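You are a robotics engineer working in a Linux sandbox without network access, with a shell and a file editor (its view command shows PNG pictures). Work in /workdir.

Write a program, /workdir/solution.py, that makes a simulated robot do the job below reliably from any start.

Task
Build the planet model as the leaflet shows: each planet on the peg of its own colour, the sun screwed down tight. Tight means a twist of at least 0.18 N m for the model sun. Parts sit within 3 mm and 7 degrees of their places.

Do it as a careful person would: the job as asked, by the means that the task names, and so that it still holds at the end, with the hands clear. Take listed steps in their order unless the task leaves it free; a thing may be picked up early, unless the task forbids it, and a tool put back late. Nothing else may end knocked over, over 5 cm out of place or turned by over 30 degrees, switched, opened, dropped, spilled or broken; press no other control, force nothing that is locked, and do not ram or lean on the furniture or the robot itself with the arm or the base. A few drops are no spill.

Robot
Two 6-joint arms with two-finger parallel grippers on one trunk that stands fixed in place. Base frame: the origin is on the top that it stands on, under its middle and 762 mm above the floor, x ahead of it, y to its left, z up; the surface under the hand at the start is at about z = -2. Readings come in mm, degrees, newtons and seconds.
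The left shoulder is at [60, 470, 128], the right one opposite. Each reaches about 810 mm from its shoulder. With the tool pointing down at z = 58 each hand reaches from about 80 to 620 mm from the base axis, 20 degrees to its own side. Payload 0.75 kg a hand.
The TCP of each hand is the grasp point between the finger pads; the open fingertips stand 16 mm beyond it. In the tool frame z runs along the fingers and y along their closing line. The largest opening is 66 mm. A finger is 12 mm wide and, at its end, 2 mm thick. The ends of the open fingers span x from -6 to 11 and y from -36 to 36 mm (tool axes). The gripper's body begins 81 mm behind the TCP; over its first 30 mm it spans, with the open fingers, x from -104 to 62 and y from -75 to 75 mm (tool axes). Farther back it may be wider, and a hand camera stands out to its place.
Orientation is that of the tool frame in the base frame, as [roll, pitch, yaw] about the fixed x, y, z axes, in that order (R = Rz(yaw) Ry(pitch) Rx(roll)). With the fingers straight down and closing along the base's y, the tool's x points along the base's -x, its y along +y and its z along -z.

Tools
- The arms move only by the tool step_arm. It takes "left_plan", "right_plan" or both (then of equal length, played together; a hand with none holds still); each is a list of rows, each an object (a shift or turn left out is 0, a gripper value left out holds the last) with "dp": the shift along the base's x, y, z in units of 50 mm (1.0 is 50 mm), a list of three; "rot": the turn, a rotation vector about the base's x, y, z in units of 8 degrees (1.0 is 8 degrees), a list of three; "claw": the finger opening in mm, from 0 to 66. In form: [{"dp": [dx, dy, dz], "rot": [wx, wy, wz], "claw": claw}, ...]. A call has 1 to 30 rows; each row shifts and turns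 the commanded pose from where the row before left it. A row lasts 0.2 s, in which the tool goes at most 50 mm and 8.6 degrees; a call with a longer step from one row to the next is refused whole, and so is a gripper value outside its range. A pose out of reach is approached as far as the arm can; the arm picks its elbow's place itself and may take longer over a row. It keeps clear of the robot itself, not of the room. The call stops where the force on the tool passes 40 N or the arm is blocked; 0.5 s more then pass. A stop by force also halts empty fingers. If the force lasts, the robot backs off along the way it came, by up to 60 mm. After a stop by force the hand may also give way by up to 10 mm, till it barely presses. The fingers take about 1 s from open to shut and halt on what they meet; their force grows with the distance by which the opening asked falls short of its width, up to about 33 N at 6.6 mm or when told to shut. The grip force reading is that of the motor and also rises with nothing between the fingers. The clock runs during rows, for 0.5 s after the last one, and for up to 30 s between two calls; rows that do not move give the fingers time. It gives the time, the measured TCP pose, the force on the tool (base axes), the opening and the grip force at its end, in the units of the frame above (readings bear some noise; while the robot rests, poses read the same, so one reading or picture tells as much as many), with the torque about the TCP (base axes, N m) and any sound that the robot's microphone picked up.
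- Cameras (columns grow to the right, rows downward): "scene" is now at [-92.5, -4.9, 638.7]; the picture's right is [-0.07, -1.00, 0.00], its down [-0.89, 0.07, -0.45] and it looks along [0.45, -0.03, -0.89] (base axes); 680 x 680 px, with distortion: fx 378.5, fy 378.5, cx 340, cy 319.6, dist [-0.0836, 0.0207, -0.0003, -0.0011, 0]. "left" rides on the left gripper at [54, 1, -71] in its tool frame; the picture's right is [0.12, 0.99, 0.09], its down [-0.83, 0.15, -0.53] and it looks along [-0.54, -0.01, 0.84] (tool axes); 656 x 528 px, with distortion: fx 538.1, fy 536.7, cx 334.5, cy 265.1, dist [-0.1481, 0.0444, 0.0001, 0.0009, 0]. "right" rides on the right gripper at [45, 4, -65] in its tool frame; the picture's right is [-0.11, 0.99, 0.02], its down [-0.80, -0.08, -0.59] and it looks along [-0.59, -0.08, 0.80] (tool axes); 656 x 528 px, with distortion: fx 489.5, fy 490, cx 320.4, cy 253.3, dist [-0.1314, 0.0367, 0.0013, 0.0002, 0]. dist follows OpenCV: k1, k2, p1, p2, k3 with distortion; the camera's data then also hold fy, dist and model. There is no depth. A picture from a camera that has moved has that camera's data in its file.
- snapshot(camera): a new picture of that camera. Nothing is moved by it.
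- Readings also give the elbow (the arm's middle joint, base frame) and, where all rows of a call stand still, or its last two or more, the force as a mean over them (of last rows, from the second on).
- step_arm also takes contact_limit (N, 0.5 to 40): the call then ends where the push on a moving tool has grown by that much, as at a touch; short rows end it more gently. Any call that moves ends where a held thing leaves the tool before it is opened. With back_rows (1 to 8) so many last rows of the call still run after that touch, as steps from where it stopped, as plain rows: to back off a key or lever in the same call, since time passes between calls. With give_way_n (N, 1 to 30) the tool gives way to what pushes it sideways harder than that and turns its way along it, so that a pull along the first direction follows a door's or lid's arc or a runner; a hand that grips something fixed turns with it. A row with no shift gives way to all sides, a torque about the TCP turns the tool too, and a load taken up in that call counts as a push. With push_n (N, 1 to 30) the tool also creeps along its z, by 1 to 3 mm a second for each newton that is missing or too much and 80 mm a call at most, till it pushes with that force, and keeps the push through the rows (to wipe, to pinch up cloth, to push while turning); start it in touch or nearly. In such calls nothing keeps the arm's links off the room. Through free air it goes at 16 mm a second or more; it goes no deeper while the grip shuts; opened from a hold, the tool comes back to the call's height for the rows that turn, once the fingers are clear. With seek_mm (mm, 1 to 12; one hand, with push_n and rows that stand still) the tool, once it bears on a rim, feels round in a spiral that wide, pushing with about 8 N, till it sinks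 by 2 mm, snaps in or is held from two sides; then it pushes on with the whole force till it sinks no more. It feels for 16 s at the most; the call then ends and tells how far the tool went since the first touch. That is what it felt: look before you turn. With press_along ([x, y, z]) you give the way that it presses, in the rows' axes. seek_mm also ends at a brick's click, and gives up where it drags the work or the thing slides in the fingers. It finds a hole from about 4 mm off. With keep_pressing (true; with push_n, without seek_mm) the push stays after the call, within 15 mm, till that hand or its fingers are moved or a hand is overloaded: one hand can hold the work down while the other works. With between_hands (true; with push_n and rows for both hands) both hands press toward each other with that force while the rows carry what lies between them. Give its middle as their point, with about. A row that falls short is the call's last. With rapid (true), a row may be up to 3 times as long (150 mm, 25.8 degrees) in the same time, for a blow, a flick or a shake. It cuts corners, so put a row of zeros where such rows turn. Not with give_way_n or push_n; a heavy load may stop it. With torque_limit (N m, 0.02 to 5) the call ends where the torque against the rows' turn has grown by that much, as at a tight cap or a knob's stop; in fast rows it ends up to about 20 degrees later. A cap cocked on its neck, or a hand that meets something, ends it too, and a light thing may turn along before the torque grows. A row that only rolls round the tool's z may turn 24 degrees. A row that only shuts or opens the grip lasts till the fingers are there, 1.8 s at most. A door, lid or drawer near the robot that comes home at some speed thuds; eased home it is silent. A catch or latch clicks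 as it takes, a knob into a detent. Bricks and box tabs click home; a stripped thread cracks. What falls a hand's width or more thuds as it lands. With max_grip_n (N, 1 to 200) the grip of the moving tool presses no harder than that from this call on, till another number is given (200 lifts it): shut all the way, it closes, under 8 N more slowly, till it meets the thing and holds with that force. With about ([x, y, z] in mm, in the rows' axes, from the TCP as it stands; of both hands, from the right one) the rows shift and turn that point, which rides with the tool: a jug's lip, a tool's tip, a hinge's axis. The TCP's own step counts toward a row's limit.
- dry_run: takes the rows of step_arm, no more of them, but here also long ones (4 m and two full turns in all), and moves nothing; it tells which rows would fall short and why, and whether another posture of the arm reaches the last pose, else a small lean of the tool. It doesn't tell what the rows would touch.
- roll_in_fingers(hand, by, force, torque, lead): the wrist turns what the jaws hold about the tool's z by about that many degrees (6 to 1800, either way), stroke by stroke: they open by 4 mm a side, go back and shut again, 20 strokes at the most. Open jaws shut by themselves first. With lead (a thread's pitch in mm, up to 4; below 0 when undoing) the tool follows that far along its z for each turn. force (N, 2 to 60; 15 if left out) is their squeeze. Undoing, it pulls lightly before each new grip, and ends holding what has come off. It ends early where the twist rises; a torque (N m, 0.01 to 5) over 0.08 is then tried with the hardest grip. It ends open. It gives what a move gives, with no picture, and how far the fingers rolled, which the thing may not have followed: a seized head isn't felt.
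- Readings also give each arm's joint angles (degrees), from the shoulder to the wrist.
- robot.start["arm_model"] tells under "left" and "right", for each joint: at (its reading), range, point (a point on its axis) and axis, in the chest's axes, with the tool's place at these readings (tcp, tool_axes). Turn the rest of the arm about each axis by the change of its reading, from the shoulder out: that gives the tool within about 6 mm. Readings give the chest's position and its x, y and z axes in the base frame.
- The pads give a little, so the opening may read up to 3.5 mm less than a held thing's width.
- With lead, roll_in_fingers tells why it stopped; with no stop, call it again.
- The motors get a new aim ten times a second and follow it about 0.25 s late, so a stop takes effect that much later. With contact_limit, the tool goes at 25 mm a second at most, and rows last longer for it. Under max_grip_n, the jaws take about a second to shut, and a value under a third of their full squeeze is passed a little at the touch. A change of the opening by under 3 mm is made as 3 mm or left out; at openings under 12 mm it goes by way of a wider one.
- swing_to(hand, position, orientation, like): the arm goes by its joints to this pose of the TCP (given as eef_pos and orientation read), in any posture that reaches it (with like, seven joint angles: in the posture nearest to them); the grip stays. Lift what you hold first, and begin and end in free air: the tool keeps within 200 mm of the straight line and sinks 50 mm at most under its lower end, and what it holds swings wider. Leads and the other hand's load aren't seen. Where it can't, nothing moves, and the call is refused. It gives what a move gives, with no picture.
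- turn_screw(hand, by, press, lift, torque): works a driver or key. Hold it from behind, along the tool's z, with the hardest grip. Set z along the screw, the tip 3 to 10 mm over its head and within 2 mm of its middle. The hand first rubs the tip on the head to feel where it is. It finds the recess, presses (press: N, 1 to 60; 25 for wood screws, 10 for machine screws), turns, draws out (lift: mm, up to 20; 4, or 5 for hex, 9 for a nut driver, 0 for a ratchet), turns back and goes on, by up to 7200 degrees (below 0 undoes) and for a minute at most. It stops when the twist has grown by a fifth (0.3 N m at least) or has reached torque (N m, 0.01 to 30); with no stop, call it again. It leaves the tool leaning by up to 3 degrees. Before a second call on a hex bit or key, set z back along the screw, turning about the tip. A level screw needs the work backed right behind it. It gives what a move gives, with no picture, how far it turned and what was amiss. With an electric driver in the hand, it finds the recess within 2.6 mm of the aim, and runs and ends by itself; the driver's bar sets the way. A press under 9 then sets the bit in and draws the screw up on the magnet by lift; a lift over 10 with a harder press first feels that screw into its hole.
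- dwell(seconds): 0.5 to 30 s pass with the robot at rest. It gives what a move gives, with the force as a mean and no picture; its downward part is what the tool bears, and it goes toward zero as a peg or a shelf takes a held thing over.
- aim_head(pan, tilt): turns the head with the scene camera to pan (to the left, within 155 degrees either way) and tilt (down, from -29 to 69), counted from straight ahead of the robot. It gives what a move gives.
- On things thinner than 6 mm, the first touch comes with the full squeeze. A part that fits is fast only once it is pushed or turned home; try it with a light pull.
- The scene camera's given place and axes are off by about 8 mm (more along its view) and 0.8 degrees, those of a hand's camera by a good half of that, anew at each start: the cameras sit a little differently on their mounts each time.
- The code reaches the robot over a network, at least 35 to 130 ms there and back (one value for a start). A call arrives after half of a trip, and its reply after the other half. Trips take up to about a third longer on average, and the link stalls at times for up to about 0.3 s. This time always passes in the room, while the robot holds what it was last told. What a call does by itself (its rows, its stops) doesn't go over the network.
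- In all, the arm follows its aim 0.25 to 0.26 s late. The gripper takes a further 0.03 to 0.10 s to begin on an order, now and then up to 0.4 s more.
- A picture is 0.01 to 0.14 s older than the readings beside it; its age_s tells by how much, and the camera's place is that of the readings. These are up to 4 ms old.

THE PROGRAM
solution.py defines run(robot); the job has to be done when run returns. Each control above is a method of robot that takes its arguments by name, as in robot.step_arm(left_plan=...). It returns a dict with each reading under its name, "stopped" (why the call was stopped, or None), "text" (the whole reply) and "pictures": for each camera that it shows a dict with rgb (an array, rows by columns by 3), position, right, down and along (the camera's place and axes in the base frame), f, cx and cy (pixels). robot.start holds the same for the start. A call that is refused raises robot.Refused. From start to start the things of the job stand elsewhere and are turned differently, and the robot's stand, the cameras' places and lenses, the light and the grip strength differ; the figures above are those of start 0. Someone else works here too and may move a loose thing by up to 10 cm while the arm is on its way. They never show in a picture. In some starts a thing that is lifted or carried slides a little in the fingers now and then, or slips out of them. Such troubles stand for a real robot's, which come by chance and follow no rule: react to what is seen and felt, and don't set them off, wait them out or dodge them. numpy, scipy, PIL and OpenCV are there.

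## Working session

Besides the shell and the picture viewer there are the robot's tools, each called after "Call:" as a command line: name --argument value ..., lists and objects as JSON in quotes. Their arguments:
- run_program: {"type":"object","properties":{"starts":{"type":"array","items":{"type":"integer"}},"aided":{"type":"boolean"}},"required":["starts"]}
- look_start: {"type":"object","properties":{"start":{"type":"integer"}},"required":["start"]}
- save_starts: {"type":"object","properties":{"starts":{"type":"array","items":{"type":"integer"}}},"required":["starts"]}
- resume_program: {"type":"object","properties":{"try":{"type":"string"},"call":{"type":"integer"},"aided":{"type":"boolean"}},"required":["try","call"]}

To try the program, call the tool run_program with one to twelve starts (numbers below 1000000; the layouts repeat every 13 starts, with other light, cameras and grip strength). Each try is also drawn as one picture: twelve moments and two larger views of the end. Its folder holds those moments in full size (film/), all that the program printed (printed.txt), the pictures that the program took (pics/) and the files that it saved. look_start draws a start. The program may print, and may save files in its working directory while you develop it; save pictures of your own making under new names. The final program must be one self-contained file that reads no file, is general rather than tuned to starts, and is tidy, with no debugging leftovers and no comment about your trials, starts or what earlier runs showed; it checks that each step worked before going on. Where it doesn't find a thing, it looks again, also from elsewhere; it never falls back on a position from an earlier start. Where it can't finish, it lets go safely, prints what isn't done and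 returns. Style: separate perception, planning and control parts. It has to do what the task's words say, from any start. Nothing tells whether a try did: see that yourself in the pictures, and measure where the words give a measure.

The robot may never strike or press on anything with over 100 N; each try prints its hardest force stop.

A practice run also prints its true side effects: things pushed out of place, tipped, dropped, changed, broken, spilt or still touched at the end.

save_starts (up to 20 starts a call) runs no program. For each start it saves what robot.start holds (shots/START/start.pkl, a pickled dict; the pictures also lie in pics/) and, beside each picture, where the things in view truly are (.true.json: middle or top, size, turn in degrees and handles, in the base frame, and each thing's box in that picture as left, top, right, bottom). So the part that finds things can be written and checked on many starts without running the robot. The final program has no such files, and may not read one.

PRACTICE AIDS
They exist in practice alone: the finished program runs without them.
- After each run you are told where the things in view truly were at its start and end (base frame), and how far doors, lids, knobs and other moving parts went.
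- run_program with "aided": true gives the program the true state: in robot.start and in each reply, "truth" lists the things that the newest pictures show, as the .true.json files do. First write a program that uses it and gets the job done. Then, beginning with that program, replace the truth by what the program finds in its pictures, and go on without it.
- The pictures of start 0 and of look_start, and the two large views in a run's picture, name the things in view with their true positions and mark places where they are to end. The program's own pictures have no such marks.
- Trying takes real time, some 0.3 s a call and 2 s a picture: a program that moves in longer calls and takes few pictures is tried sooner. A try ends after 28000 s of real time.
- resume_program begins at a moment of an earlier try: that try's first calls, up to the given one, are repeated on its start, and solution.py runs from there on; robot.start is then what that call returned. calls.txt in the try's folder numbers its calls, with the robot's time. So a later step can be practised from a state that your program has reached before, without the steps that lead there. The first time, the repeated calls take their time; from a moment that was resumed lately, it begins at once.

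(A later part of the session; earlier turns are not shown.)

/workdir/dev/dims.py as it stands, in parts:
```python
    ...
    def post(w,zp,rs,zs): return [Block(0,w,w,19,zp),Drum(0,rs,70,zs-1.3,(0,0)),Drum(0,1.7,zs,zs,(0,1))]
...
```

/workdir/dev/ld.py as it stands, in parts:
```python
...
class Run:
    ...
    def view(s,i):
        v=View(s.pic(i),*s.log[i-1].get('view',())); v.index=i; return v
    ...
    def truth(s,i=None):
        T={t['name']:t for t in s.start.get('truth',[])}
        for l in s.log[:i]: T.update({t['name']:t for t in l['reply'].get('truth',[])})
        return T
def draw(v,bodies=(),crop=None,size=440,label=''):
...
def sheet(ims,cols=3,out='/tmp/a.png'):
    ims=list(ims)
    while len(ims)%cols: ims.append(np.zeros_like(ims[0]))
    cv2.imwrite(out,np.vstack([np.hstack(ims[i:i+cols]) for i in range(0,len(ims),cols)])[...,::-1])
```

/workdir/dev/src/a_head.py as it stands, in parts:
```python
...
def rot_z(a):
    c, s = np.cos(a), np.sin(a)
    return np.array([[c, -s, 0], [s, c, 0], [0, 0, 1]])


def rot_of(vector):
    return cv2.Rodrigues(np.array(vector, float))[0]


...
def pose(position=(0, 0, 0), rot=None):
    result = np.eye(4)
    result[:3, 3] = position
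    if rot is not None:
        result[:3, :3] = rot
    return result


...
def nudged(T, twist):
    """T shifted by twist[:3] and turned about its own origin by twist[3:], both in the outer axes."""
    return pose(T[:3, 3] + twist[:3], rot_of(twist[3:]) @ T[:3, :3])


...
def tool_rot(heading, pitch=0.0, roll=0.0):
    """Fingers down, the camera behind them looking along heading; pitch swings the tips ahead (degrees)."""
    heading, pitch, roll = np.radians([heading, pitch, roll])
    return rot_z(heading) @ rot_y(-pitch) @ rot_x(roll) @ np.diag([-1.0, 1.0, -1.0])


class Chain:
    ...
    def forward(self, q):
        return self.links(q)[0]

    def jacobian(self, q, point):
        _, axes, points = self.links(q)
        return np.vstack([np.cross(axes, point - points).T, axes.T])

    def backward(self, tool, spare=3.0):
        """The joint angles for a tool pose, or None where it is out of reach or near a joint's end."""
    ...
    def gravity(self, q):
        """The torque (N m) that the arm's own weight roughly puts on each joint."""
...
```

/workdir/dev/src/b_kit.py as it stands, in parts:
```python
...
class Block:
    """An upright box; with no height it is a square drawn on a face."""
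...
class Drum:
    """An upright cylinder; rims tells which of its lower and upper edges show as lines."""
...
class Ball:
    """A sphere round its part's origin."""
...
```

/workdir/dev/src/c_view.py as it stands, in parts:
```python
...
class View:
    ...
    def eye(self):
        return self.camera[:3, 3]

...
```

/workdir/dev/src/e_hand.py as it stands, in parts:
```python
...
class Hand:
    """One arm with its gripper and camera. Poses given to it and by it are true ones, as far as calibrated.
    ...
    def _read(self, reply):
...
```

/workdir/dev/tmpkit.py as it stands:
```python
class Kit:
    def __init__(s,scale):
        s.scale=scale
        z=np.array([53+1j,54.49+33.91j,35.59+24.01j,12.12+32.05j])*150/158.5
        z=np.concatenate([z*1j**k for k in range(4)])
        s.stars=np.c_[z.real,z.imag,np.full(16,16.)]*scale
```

```bash
cd /workdir; cat > dev/lag.py <<'EOF'
exec(open('/workdir/dev/ld.py').read())
import sys
def track(r,side):
    class Rb: start=r.start
    h=Hand(Rb,side); C=h.chain.forward(h.q); C0=C.copy(); out=[]
    for l in r.log:
        if l['call']=='step_arm' and side+'_plan' in l['args']:
            P=[]
            for row in l['args'][side+'_plan']:
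                C=nudged(C,np.r_[np.array(row.get('dp',[0,0,0]))*50,np.radians(8)*np.array(row.get('rot',[0,0,0]))]); P.append(C)
            q0=h.q; h._read(l['reply']); out.append((P,q0,h.q,h.force,h.torque))
    return h,C0,out
for name in sys.argv[1:]:
  r=Run(name)
  for side in ('left','right'):
    h,C0,out=track(r,side); ch=h.chain
    Rfix=C0[:3,:3].T@tool_rot(0)
    def lags(x):
        res=[]
        for P,q0,q,_,_ in out:
            Q=[ch.backward(pose(C[:3,3]+x,C[:3,:3]@Rfix),0) for C in P[-5:]]
            res.append((Q[-1]-q,Q[-1]-Q[0],q-q0,ch.gravity(q),q))
        return [np.array(a) for a in zip(*res)]
    def fit(x,show=False):
        lag,way,mv,g,q=lags(x); R=[]
        for j in range(6):
            k=np.abs(mv[:,j])>np.radians(1.0); s=np.sign(way[k,j])
            A=np.c_[s,s*np.abs(g[k,j]),g[k,j],np.ones(k.sum())*(j in(1,2))]; y=np.degrees(lag[k,j])
            c=np.linalg.lstsq(np.vstack([A,np.eye(4)*.05]),np.r_[y,np.zeros(4)],rcond=None)[0]; R.append(y-A@c)
            if show: print(side,j+1,k.sum(),np.round(c,3),'rms',np.std(R[-1]).round(3),'g range',g[:,j].min().round(2),g[:,j].max().round(2))
        return np.concatenate(R)
    x=least_squares(fit,np.zeros(3),diff_step=None,x_scale=1).x; print(x); fit(x,True)
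    if side=='left':
        lag,way,mv,g,q=lags(x)
        for i in range(len(lag)): print(np.degrees(lag[i]),np.degrees(mv[i]).round(0),g[i,1:3],out[i][3])
EOF
python3 dev/lag.py 008_start7
```

```text
[1.39 1.43 9.69]
left 1 37 [0.21 0.   0.   0.  ] rms 0.121 g range 0.0 0.0
left 2 37 [ 0.22  0.08 -0.15  0.17] rms 0.149 g range 2.63 9.06
left 3 40 [ 0.26  0.07 -0.11 -0.15] rms 0.209 g range 3.12 3.87
left 4 35 [ 0.19 -0.2   0.49  0.  ] rms 0.21 g range -0.27 0.28
left 5 37 [0.02 1.44 0.42 0.  ] rms 0.234 g range -0.27 0.47
left 6 37 [ 0.16 -0.   -0.    0.  ] rms 0.235 g range -0.0 0.0
[-0.43 -1.57  0.1  -0.08 -0.19 -0.26] [ -2. -31.  57.   2. -32. -66.] [6.08 3.79] [ 1.3 -4.   0.2]
[-0.24 -0.62 -0.47 -0.42 -0.46 -0.08] [ -5.  28. -34.  -1.  12. -70.] [8.64 3.73] [-3.6  4.5 -1.8]
[ 0.03 -0.43 -0.65 -0.32 -0.05  0.49] [  7.   8. -16.  -9.  17.  43.] [9.06 3.56] [-1.1  2.3 -1.9]
[ 0.13 -1.68 -0.16 -0.47 -0.1   0.6 ] [ 13. -21.  38. -13. -23.  44.] [7.45 3.66] [ 1.5 -4.1  1.8]
[-0.4  -0.08 -1.21  0.27  0.32  0.22] [-6.  5. -9. 19. -0. 58.] [7.99 3.73] [-1.8  3.7 -0.4]
[-0.31 -0.13 -1.27 -0.03  0.56  0.1 ] [-10.  17. -29.  10.  26. -43.] [9.05 3.52] [-3.4  5.9 -1.6]
[-0.25 -1.89 -0.15 -0.01  0.01 -0.19] [-13. -20.  37.  12. -25. -47.] [7.63 3.63] [ 3.3 -3.7 -0.1]
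[ 0.03 -1.03  0.02 -0.49 -0.61  0.38] [ 13. -33.  42. -19. -36.  13.] [4.32 3.84] [ 2.  -2.   0.7]
[ 0.11 -0.4  -0.68 -0.15  0.19  0.39] [  3.  46. -61.   1.  34.   5.] [8.84 3.77] [-2.2  4.2 -1. ]
[-0.29 -2.   -0.29  0.07 -0.01  0.04] [ -3.  -6.  10.   9. -10. -55.] [8.42 3.83] [ 1.8 -5.1  1.5]
[-0.03 -0.41 -1.26 -0.26  0.4   0.4 ] [  7.   0.  -2. -19.   3. 109.] [8.42 3.83] [-0.5  3.2 -1.1]
[-0.43 -1.59 -0.29 -0.02  0.15 -0.07] [ -4. -19.  40.  11. -50. -55.] [6.67 3.86] [ 1.8 -4.2 -0.6]
[-0.06 -1.6   0.1  -0.87 -0.49  0.79] [ -0.  -2.  11.  -1. -10.   0.] [6.18 3.56] [ 2.5 -4.  -0.3]
[-0.12 -0.12 -1.28  0.37  0.51 -0.55] [ 12.   5.  -7. -43.  17.  73.] [6.67 3.5 ] [-0.2  2.7 -0.5]
[-0.46 -1.45 -1.29 -0.06  0.57  0.02] [ -4.  -0. -18.  29.  23. -29.] [7.   3.87] [ 0.6  0.1 -2.5]
[-0.42 -1.17  0.11  0.14  0.16 -0.19] [-20. -15.  21.  27.  31. -12.] [4.76 3.27] [ 2.  -2.6 -0.1]
[-0.38 -1.08  0.05 -0.04 -0.19 -0.19] [ 10.  -8.  19. -13. -32.  11.] [3.78 3.24] [ 1.1 -2.3 -0.2]
[-0.58 -0.67  0.17 -0.25 -0.36  0.03] [ -4. -11.  15.   3. -24. -45.] [2.63 3.34] [ 1.2 -2.7  0.2]
[-0.57  0.03 -0.8   0.13  0.   -0.31] [-23.   4.  -3.  23.  15. -83.] [2.86 3.12] [-1.2  1.  -0.7]
[-0.06 -0.17 -0.72 -0.51 -0.18  0.61] [ 23.  11. -14. -17.   1.  34.] [4.23 3.23] [-1.3  2.1  0. ]
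[-0.28  0.23 -0.93 -0.03  0.3   0.34] [-17.   8. -22.   4.  42.  84.] [5.18 3.26] [-1.3  2.2 -0.7]
[-0.18 -0.82 -0.18 -0.25 -0.12  0.2 ] [  8. -10.  20. -13. -32.  11.] [4.09 3.26] [ 2.  -2.1 -0.8]
[-0.44 -0.81 -0.08 -0.41 -0.12  0.32] [ -3. -10.  16.   3. -25. -45.] [2.99 3.31] [ 1.8 -1.3  0. ]
[-0.4   0.12 -0.84 -0.05 -0.23 -0.08] [-22.   3.  -3.  24.  15. -82.] [3.17 3.13] [-2.2  1.2 -0.4]
[-0.2   0.04 -1.01 -0.14  0.1   0.03] [ 22.  11. -14. -18.   1.  33.] [4.55 3.25] [-1.1  2.1  0.9]
[-0.27  0.31 -1.27 -0.12  0.52  0.63] [-12.   9. -23.   5.  42.  83.] [5.59 3.28] [-2.3  1.5 -1.2]
[-0.11 -0.98 -0.09 -0.26 -0.31  0.13] [  8.  -9.  20. -13. -32.  11.] [4.54 3.28] [ 1.8 -2.2  0. ]
[-0.42 -0.87 -0.05  0.07 -0.41  0.  ] [ -3. -10.  17.   2. -26. -45.] [3.43 3.31] [ 2.6 -2.4 -0.4]
[-0.36  0.13 -1.   -0.1  -0.05  0.2 ] [-20.   3.  -3.  25.  15. -81.] [3.6  3.14] [-3.1  0.5 -0.8]
[-0.07 -0.04 -0.94 -0.28  0.09  0.38] [ 20.  11. -15. -18.   2.  32.] [4.99 3.29] [-2.7  1.5  0.3]
[-0.61 -1.2  -0.79 -0.24 -0.05  0.07] [ -2.  -4.  -6. -10.  18.  86.] [4.74 3.49] [-0.4  0.1 -1.9]
[-0.13 -0.96 -0.08 -0.32 -0.37  0.35] [  4.  -2.  16. -18. -29.  17.] [4.29 3.29] [ 1.9 -1.8 -0.4]
[-0.48 -0.74 -0.23 -0.13 -0.16  0.05] [ -9.  -2.   3.  21.  -6. -53.] [4.07 3.34] [ 3.5 -1.5 -0.4]
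[-0.4  -0.86 -0.19  0.01  0.14  0.13] [-14.  -1.   3.  28.   4. -65.] [3.86 3.23] [ 2.  -1.  -1.5]
[-0.01  0.11 -1.17 -0.4   0.2   0.31] [ 24.  33. -54. -31.  47.  66.] [7.56 3.48] [-3.4  2.3 -0.2]
[-0.13 -1.59  0.18 -0.2  -0.52  0.36] [  0. -11.  22.   1. -32.   0.] [6.52 3.49] [ 2.5 -2.6 -0.4]
[-0.29 -1.12  0.18 -1.02 -0.78  1.2 ] [ -0. -11.  22.  -0. -31.  -0.] [5.21 3.34] [ 2.3 -3.  -1. ]
[-0.38  0.14 -1.17  0.15  0.15 -0.02] [-14.   7.  -9.  40.  21. -81.] [5.88 3.25] [-2.4  1.6  0.6]
[ 0.04 -1.34 -1.28 -0.53  0.41  0.58] [ 14.  -2. -23. -40.  37.  81.] [6.06 3.69] [ 0.5  0.6 -1.4]
[-0.48 -0.83  0.24 -0.21 -0.32  0.07] [-27. -30.  19.   1.  11.  18.] [2.69 3.78] [ 2.5 -0.8  1.3]
[-0.75  0.1   2.41]
right 1 35 [0.09 0.   0.   0.  ] rms 0.198 g range 0.0 0.0
right 2 34 [ 0.23  0.09 -0.15  0.23] rms 0.135 g range -0.47 8.44
right 3 35 [-0.12  0.16 -0.06 -0.27] rms 0.15 g range 3.34 3.98
right 4 34 [0.1  3.71 3.37 0.  ] rms 0.191 g range -0.27 0.27
right 5 35 [ 0.03  1.   -0.28  0.  ] rms 0.173 g range -0.18 0.34
right 6 35 [ 0.09 -0.   -0.    0.  ] rms 0.338 g range -0.0 0.0
```

```bash
cd /workdir; cat > dev/lag2.py <<'EOF'
exec(open('/workdir/dev/lag.py').read().split('for name in')[0])
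for name in sys.argv[1:]:
  r=Run(name)
  for side in ('left','right'):
    h,C0,out=track(r,side); ch=h.chain
    def lags(x):
        res=[]
        for P,q0,q,F,M in out:
            Q=[ch.backward(pose(C[:3,3]+x[:3],C[:3,:3]@rot_of(x[3:]*.01)),0) for C in (P[-5] if len(P)>4 else P[0],P[-1])]
            tau=ch.jacobian(q,ch.forward(q)[:3,3]).T@np.r_[F/1000,M]
            res.append((Q[-1]-q,Q[-1]-Q[0],q-q0,ch.gravity(q),q,tau))
        return [np.array(a) for a in zip(*res)]
    def fit(x,show=False):
        lag,way,mv,g,q,tau=lags(x); R=[]
        for j in range(6):
            A=np.c_[tau[:,j],g[:,j],np.ones(len(g))*(j in(1,2))]; y=np.degrees(lag[:,j])
            c=np.linalg.lstsq(np.vstack([A,np.eye(3)*.01]),np.r_[y,np.zeros(3)],rcond=None)[0]; R.append(y-A@c)
            if show:
                k=np.abs(mv[:,j])>np.radians(1.0); s=np.sign(way[k,j]); B=np.c_[s,s*np.abs(g[k,j]),g[k,j],np.ones(k.sum())]
                e=np.linalg.lstsq(np.vstack([B,np.eye(4)*.1]),np.r_[tau[k,j],np.zeros(4)],rcond=None)[0]
                print(side,j+1,np.round(c,3).tolist(),'rms',np.sqrt(np.mean(R[-1]**2)).round(3),' tau:',e.round(3).tolist(),np.std(tau[k,j]-B@e).round(3))
        if show and side=='left': print(np.array(R).T[:14]); print(tau[:14])
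        return np.concatenate(R)
    x=least_squares(fit,np.zeros(6)+.1).x; print(x); fit(x,True)
EOF
python3 dev/lag2.py 008_start7; python3 - <<'EOF'
import pickle
d=pickle.load(open('/workdir/runs/008_start7/log.pkl','rb'))
print(d['log'][0]['reply']['text']); print({k:v for k,v in d['log'][0]['reply'].items() if k not in('text','truth')})
EOF
```

```text
[-0.58  0.62 10.51  2.1  -0.98  0.01]
left 1 [-0.209, 0.0, 0.0] rms 0.188  tau: [-0.052, 0.0, 0.0, 0.005] 0.209
left 2 [0.418, -0.036, -0.811] rms 0.621  tau: [-0.222, 0.061, 0.026, -0.029] 0.28
left 3 [-0.458, -0.378, 0.882] rms 0.265  tau: [0.408, -0.395, -0.183, 0.611] 0.255
left 4 [0.545, -0.637, 0.0] rms 0.216  tau: [0.008, -0.174, 0.019, -0.01] 0.105
left 5 [0.233, -0.294, 0.0] rms 0.261  tau: [0.561, -0.85, -0.417, -0.139] 0.363
left 6 [-1.45, 0.0, 0.0] rms 0.291  tau: [0.007, 0.0, -0.0, -0.006] 0.017
[[-0.18 -0.74  0.21  0.04  0.05 -0.45]
 [-0.    0.26  0.45 -0.34 -0.28 -0.21]
 [ 0.15  0.4  -0.11 -0.02  0.11  0.37]
 [ 0.31 -0.37 -0.46  0.04  0.16  0.36]
 [-0.11  0.8  -0.09  0.23 -0.07  0.14]
 [-0.1   0.43  0.23  0.12 -0.09  0.03]
 [-0.18 -1.05  0.04  0.07  0.15 -0.34]
 [ 0.21 -0.12  0.13 -0.23 -0.34  0.16]
 [ 0.27  0.38  0.49  0.04 -0.03  0.19]
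 [-0.06 -0.51 -0.71  0.02  0.55 -0.14]
 [ 0.08  0.25 -0.   -0.09  0.06  0.25]
 [-0.23 -0.78 -0.15  0.21  0.42 -0.45]
 [ 0.09 -0.68 -0.04 -0.52 -0.19  0.33]
 [ 0.04  0.66 -0.33  0.45  0.39 -0.66]]
[[ 0.33  0.24 -0.92  0.18 -0.74 -0.03]
 [ 0.31  0.79  1.56  0.09  1.04 -0.  ]
 [-0.07  0.93  0.88  0.06  0.44 -0.01]
 [ 0.03 -0.66 -1.43 -0.21 -0.77 -0.  ]
 [ 0.24  0.08  0.96  0.09  0.76 -0.01]
 [ 0.24  0.62  1.36 -0.01  1.21  0.01]
 [-0.33  0.18 -1.05  0.02 -0.93  0.03]
 [-0.29 -0.16 -0.97 -0.13 -0.52 -0.01]
 [ 0.13  0.55  1.25  0.05  0.88 -0.01]
 [ 0.3  -0.8  -1.66  0.23 -1.03 -0.01]
 [-0.45  0.58  1.05 -0.09  0.65 -0.03]
 [ 0.08  0.33 -1.02  0.02 -0.59 -0.01]
 [-0.26 -0.03 -1.39 -0.01 -0.67  0.01]
 [-0.37  0.33  0.98  0.12  0.42  0.01]]
[-0.72  0.29  2.94 -0.82 -0.82 -0.14]
right 1 [0.019, 0.0, 0.0] rms 0.21  tau: [-0.076, 0.0, 0.0, 0.014] 0.261
right 2 [0.68, -0.063, 0.023] rms 0.484  tau: [0.088, 0.005, 0.004, -0.0] 0.237
right 3 [-0.467, 0.306, -1.627] rms 0.194  tau: [-0.914, 0.009, 0.332, -1.178] 0.275
right 4 [0.283, -0.712, 0.0] rms 0.192  tau: [0.01, -0.081, 0.026, -0.004] 0.109
right 5 [0.299, -0.746, 0.0] rms 0.178  tau: [0.304, 0.859, 0.341, 0.075] 0.222
right 6 [-5.124, -0.0, 0.0] rms 0.307  tau: [0.001, -0.0, -0.0, -0.0] 0.023
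t: 3.4
left_eef_pos: [255.5, 99.4, 187.4]
left_orientation: [-178.6, 4.4, 115.8]
left_force: [1.3, -4.0, 0.2]
left_ft_torque: [0.06, 0.06, -0.03]
left_gripper_width: 66.0
left_finger_force: 0.0
left_joint angles: [61.4, 9.0, 0.0, 86.5, 1.6, 80.2, -3.1]
left_elbow: [110.0, 377.1, 415.0]
right_eef_pos: [270.8, -319.2, 334.8]
right_orientation: [-179.5, -0.4, -179.9]
right_force: [0.4, -0.4, -1.2]
right_ft_torque: [0.02, -0.08, 0.0]
right_gripper_width: 66.0
right_finger_force: 0.1
right_joint angles: [35.7, -15.1, 0.0, 85.4, -0.2, 110.5, 35.5]
right_elbow: [42.8, -482.0, 433.2]
left joints allow a turn about the tool's z of: [170.0, -170.0]
chest position: [0.0, -0.0, 128.0]
chest axes: [[1.0, 0.0, 0.0], [0.0, 1.0, 0.0], [0.0, 0.0, 1.0]]
head pan, tilt: [-10.1, 61.8]
{'stopped': None, 't': 3.4, 'left_eef_pos': [255.5, 99.4, 187.4], 'left_orientation': [-178.6, 4.4, 115.8], 'left_force': [1.3, -4.0, 0.2], 'left_ft_torque': [0.06, 0.06, -0.03], 'left_gripper_width': 66.0, 'left_finger_force': 0.0, 'left_joint angles': [61.4, 9.0, 0.0, 86.5, 1.6, 80.2, -3.1], 'left_elbow': [110.0, 377.1, 415.0], 'right_eef_pos': [270.8, -319.2, 334.8], 'right_orientation': [-179.5, -0.4, -179.9], 'right_force': [0.4, -0.4, -1.2], 'right_ft_torque': [0.02, -0.08, 0.0], 'right_gripper_width': 66.0, 'right_finger_force': 0.1, 'right_joint angles': [35.7, -15.1, 0.0, 85.4, -0.2, 110.5, 35.5], 'right_elbow': [42.8, -482.0, 433.2], "left joints allow a turn about the tool's z of": [170.0, -170.0], 'chest position': [0.0, -0.0, 128.0], 'chest axes': [[1.0, 0.0, 0.0], [0.0, 1.0, 0.0], [0.0, 0.0, 1.0]], 'head pan, tilt': [-10.1, 61.8], 'pictures': {}}
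```

```bash
cd /workdir; cat >> dev/src/b_kit.py <<'EOF'
# Each planet's radius, the way from its centre to the foot of its stem, and its peg's distance from the post.
PLANETS = {'mercury': (8.9, 20.2, 40.0), 'venus': (10.9, 22.0, 50.0), 'earth': (11.4, 22.5, 56.0),
           'mars': (9.9, 21.0, 68.0), 'jupiter': (18.9, 29.7, 76.0), 'saturn': (15.4, 26.2, 92.0),
           'uranus': (13.9, 24.8, 88.0), 'neptune': (13.4, 24.4, 110.0)}
# The arms from the bottom up: the planets of the long and the short end, and where the long end points.
ARMS = {'white': ('neptune', 'uranus', 0), 'orange': ('saturn', 'jupiter', 270),
        'pink': ('mars', 'earth', 45), 'purple': ('venus', 'mercury', 135)}
LEAFLET_ORDER = (*ARMS, 'sun', *PLANETS, 'ring')


@dataclass
class Part:
    name: str
    kind: str
    shape: list
    width: float                # between the fingers
    carrier: str = None         # the part that it sits on
    seat: np.ndarray = None     # its pose on the carrier
    travel: float = 0.0         # how far it slides on
    foot: float = 0.0           # how far its underside lies below its origin
    hub_turn: float = 0.0       # of an arm's square hub against its bar


class Kit:
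    """The parts of the model at one scale."""

    def __init__(self, scale):
        self.scale = s = scale
        quarter = np.array([50.14 + 1.73j, 51.06 + 32.9j, 33.32 + 23.25j, 10.99 + 30.51j])
        spots = np.concatenate([quarter * 1j ** k for k in range(4)])
        self.stars = np.c_[spots.real, spots.imag, np.full(16, 16.0)] * s
        self.parts = {}

        def drum(x, radius, bottom, top, rims=(True, True)):
            return Drum(x * s, radius * s, bottom * s, top * s, rims)

        def block(x, length, width, bottom, top, yaw=0.0):
            return Block(x * s, length * s, width * s, bottom * s, top * s, yaw)

        def add(name, kind, shape, width, carrier=None, at=(0, 0, 0), yaw=0.0, travel=0.0, foot=0.0, hub_turn=0.0):
            self.parts[name] = Part(name, kind, shape, width * s, carrier, pose(np.multiply(at, s), rot_z(yaw)),
                                    travel * s, foot * s, hub_turn)

        upper, lower = (False, True), (True, False)
        add('base', 'base', [drum(0, 75, 0, 11.7), drum(0, 71.1, 11.7, 16, upper), drum(0, 16, 16, 20),
                             block(0, 8, 8, 20, 65), drum(0, 2.9, 65, 79, (False, False))], 8)
        for level, (name, (far, near, bearing)) in enumerate(ARMS.items()):
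            ends = {far: PLANETS[far][2], near: -PLANETS[near][2]}
            turn = np.radians(bearing % 90)
            shape = [block(0, 24, 24, 0, 11.8, turn), block(0, 8.7, 8.7, 11.8, 11.8, turn),
                     block((ends[far] + ends[near]) / 2, ends[far] - ends[near], 10.2, 0, 6.2)]
            for x in ends.values():
                shape += [drum(x, 7.5, 0, 11.8), drum(x, 2.85, 11.8, 20.5, lower)]
            height = 20 + 12 * level
            add(name, 'arm', shape, 24, 'base', (0, 0, height), np.radians(bearing), 82 - height, hub_turn=turn)
            for planet, x in ends.items():
                radius, foot, _ = PLANETS[planet]
                shape = [Ball(radius * s), drum(0, 6.8, -foot, 0, lower)]
                if planet == 'saturn':
                    shape.append(drum(0, 18.6, -5, -3))
                add(planet, 'planet', shape, 2 * radius, name, (x, 0, 12 + foot), travel=10, foot=foot)
        add('sun', 'sun', [Ball(23.9 * s), drum(0, 8.7, -46, 0, lower)], 48, 'base', (0, 0, 114), travel=14, foot=46)
        add('ring', 'ring', [drum(0, 27, 0, 6), drum(0, 16.1, 6, 6, upper)], 54, 'saturn', (0, 0, -3), travel=19)


EOF
cat > /tmp/t.py <<'EOF'
exec(open('/workdir/dev/ld.py').read())
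r=Run('008_start7'); print(r.notes.keys()); TR=r.truth()
ims=[]
for n,k in (('saturn','planet saturn'),('ring','planet ring'),('pink','pink orbit arm')):
    for i in r.notes[n][:3] if n!='ring' else r.notes[n][1:4]:
        ims.append(draw(r.view(i),crop=(np.array(TR[k]['centre']),36)))
sheet(ims)
EOF
python3 /tmp/t.py
```

```text
dict_keys(['left', 'base', 'white', 'orange', 'pink', 'purple', 'ring', 'right', 'uranus', 'neptune', 'mercury', 'saturn', 'jupiter', 'mars', 'earth', 'venus', 'sun'])
```

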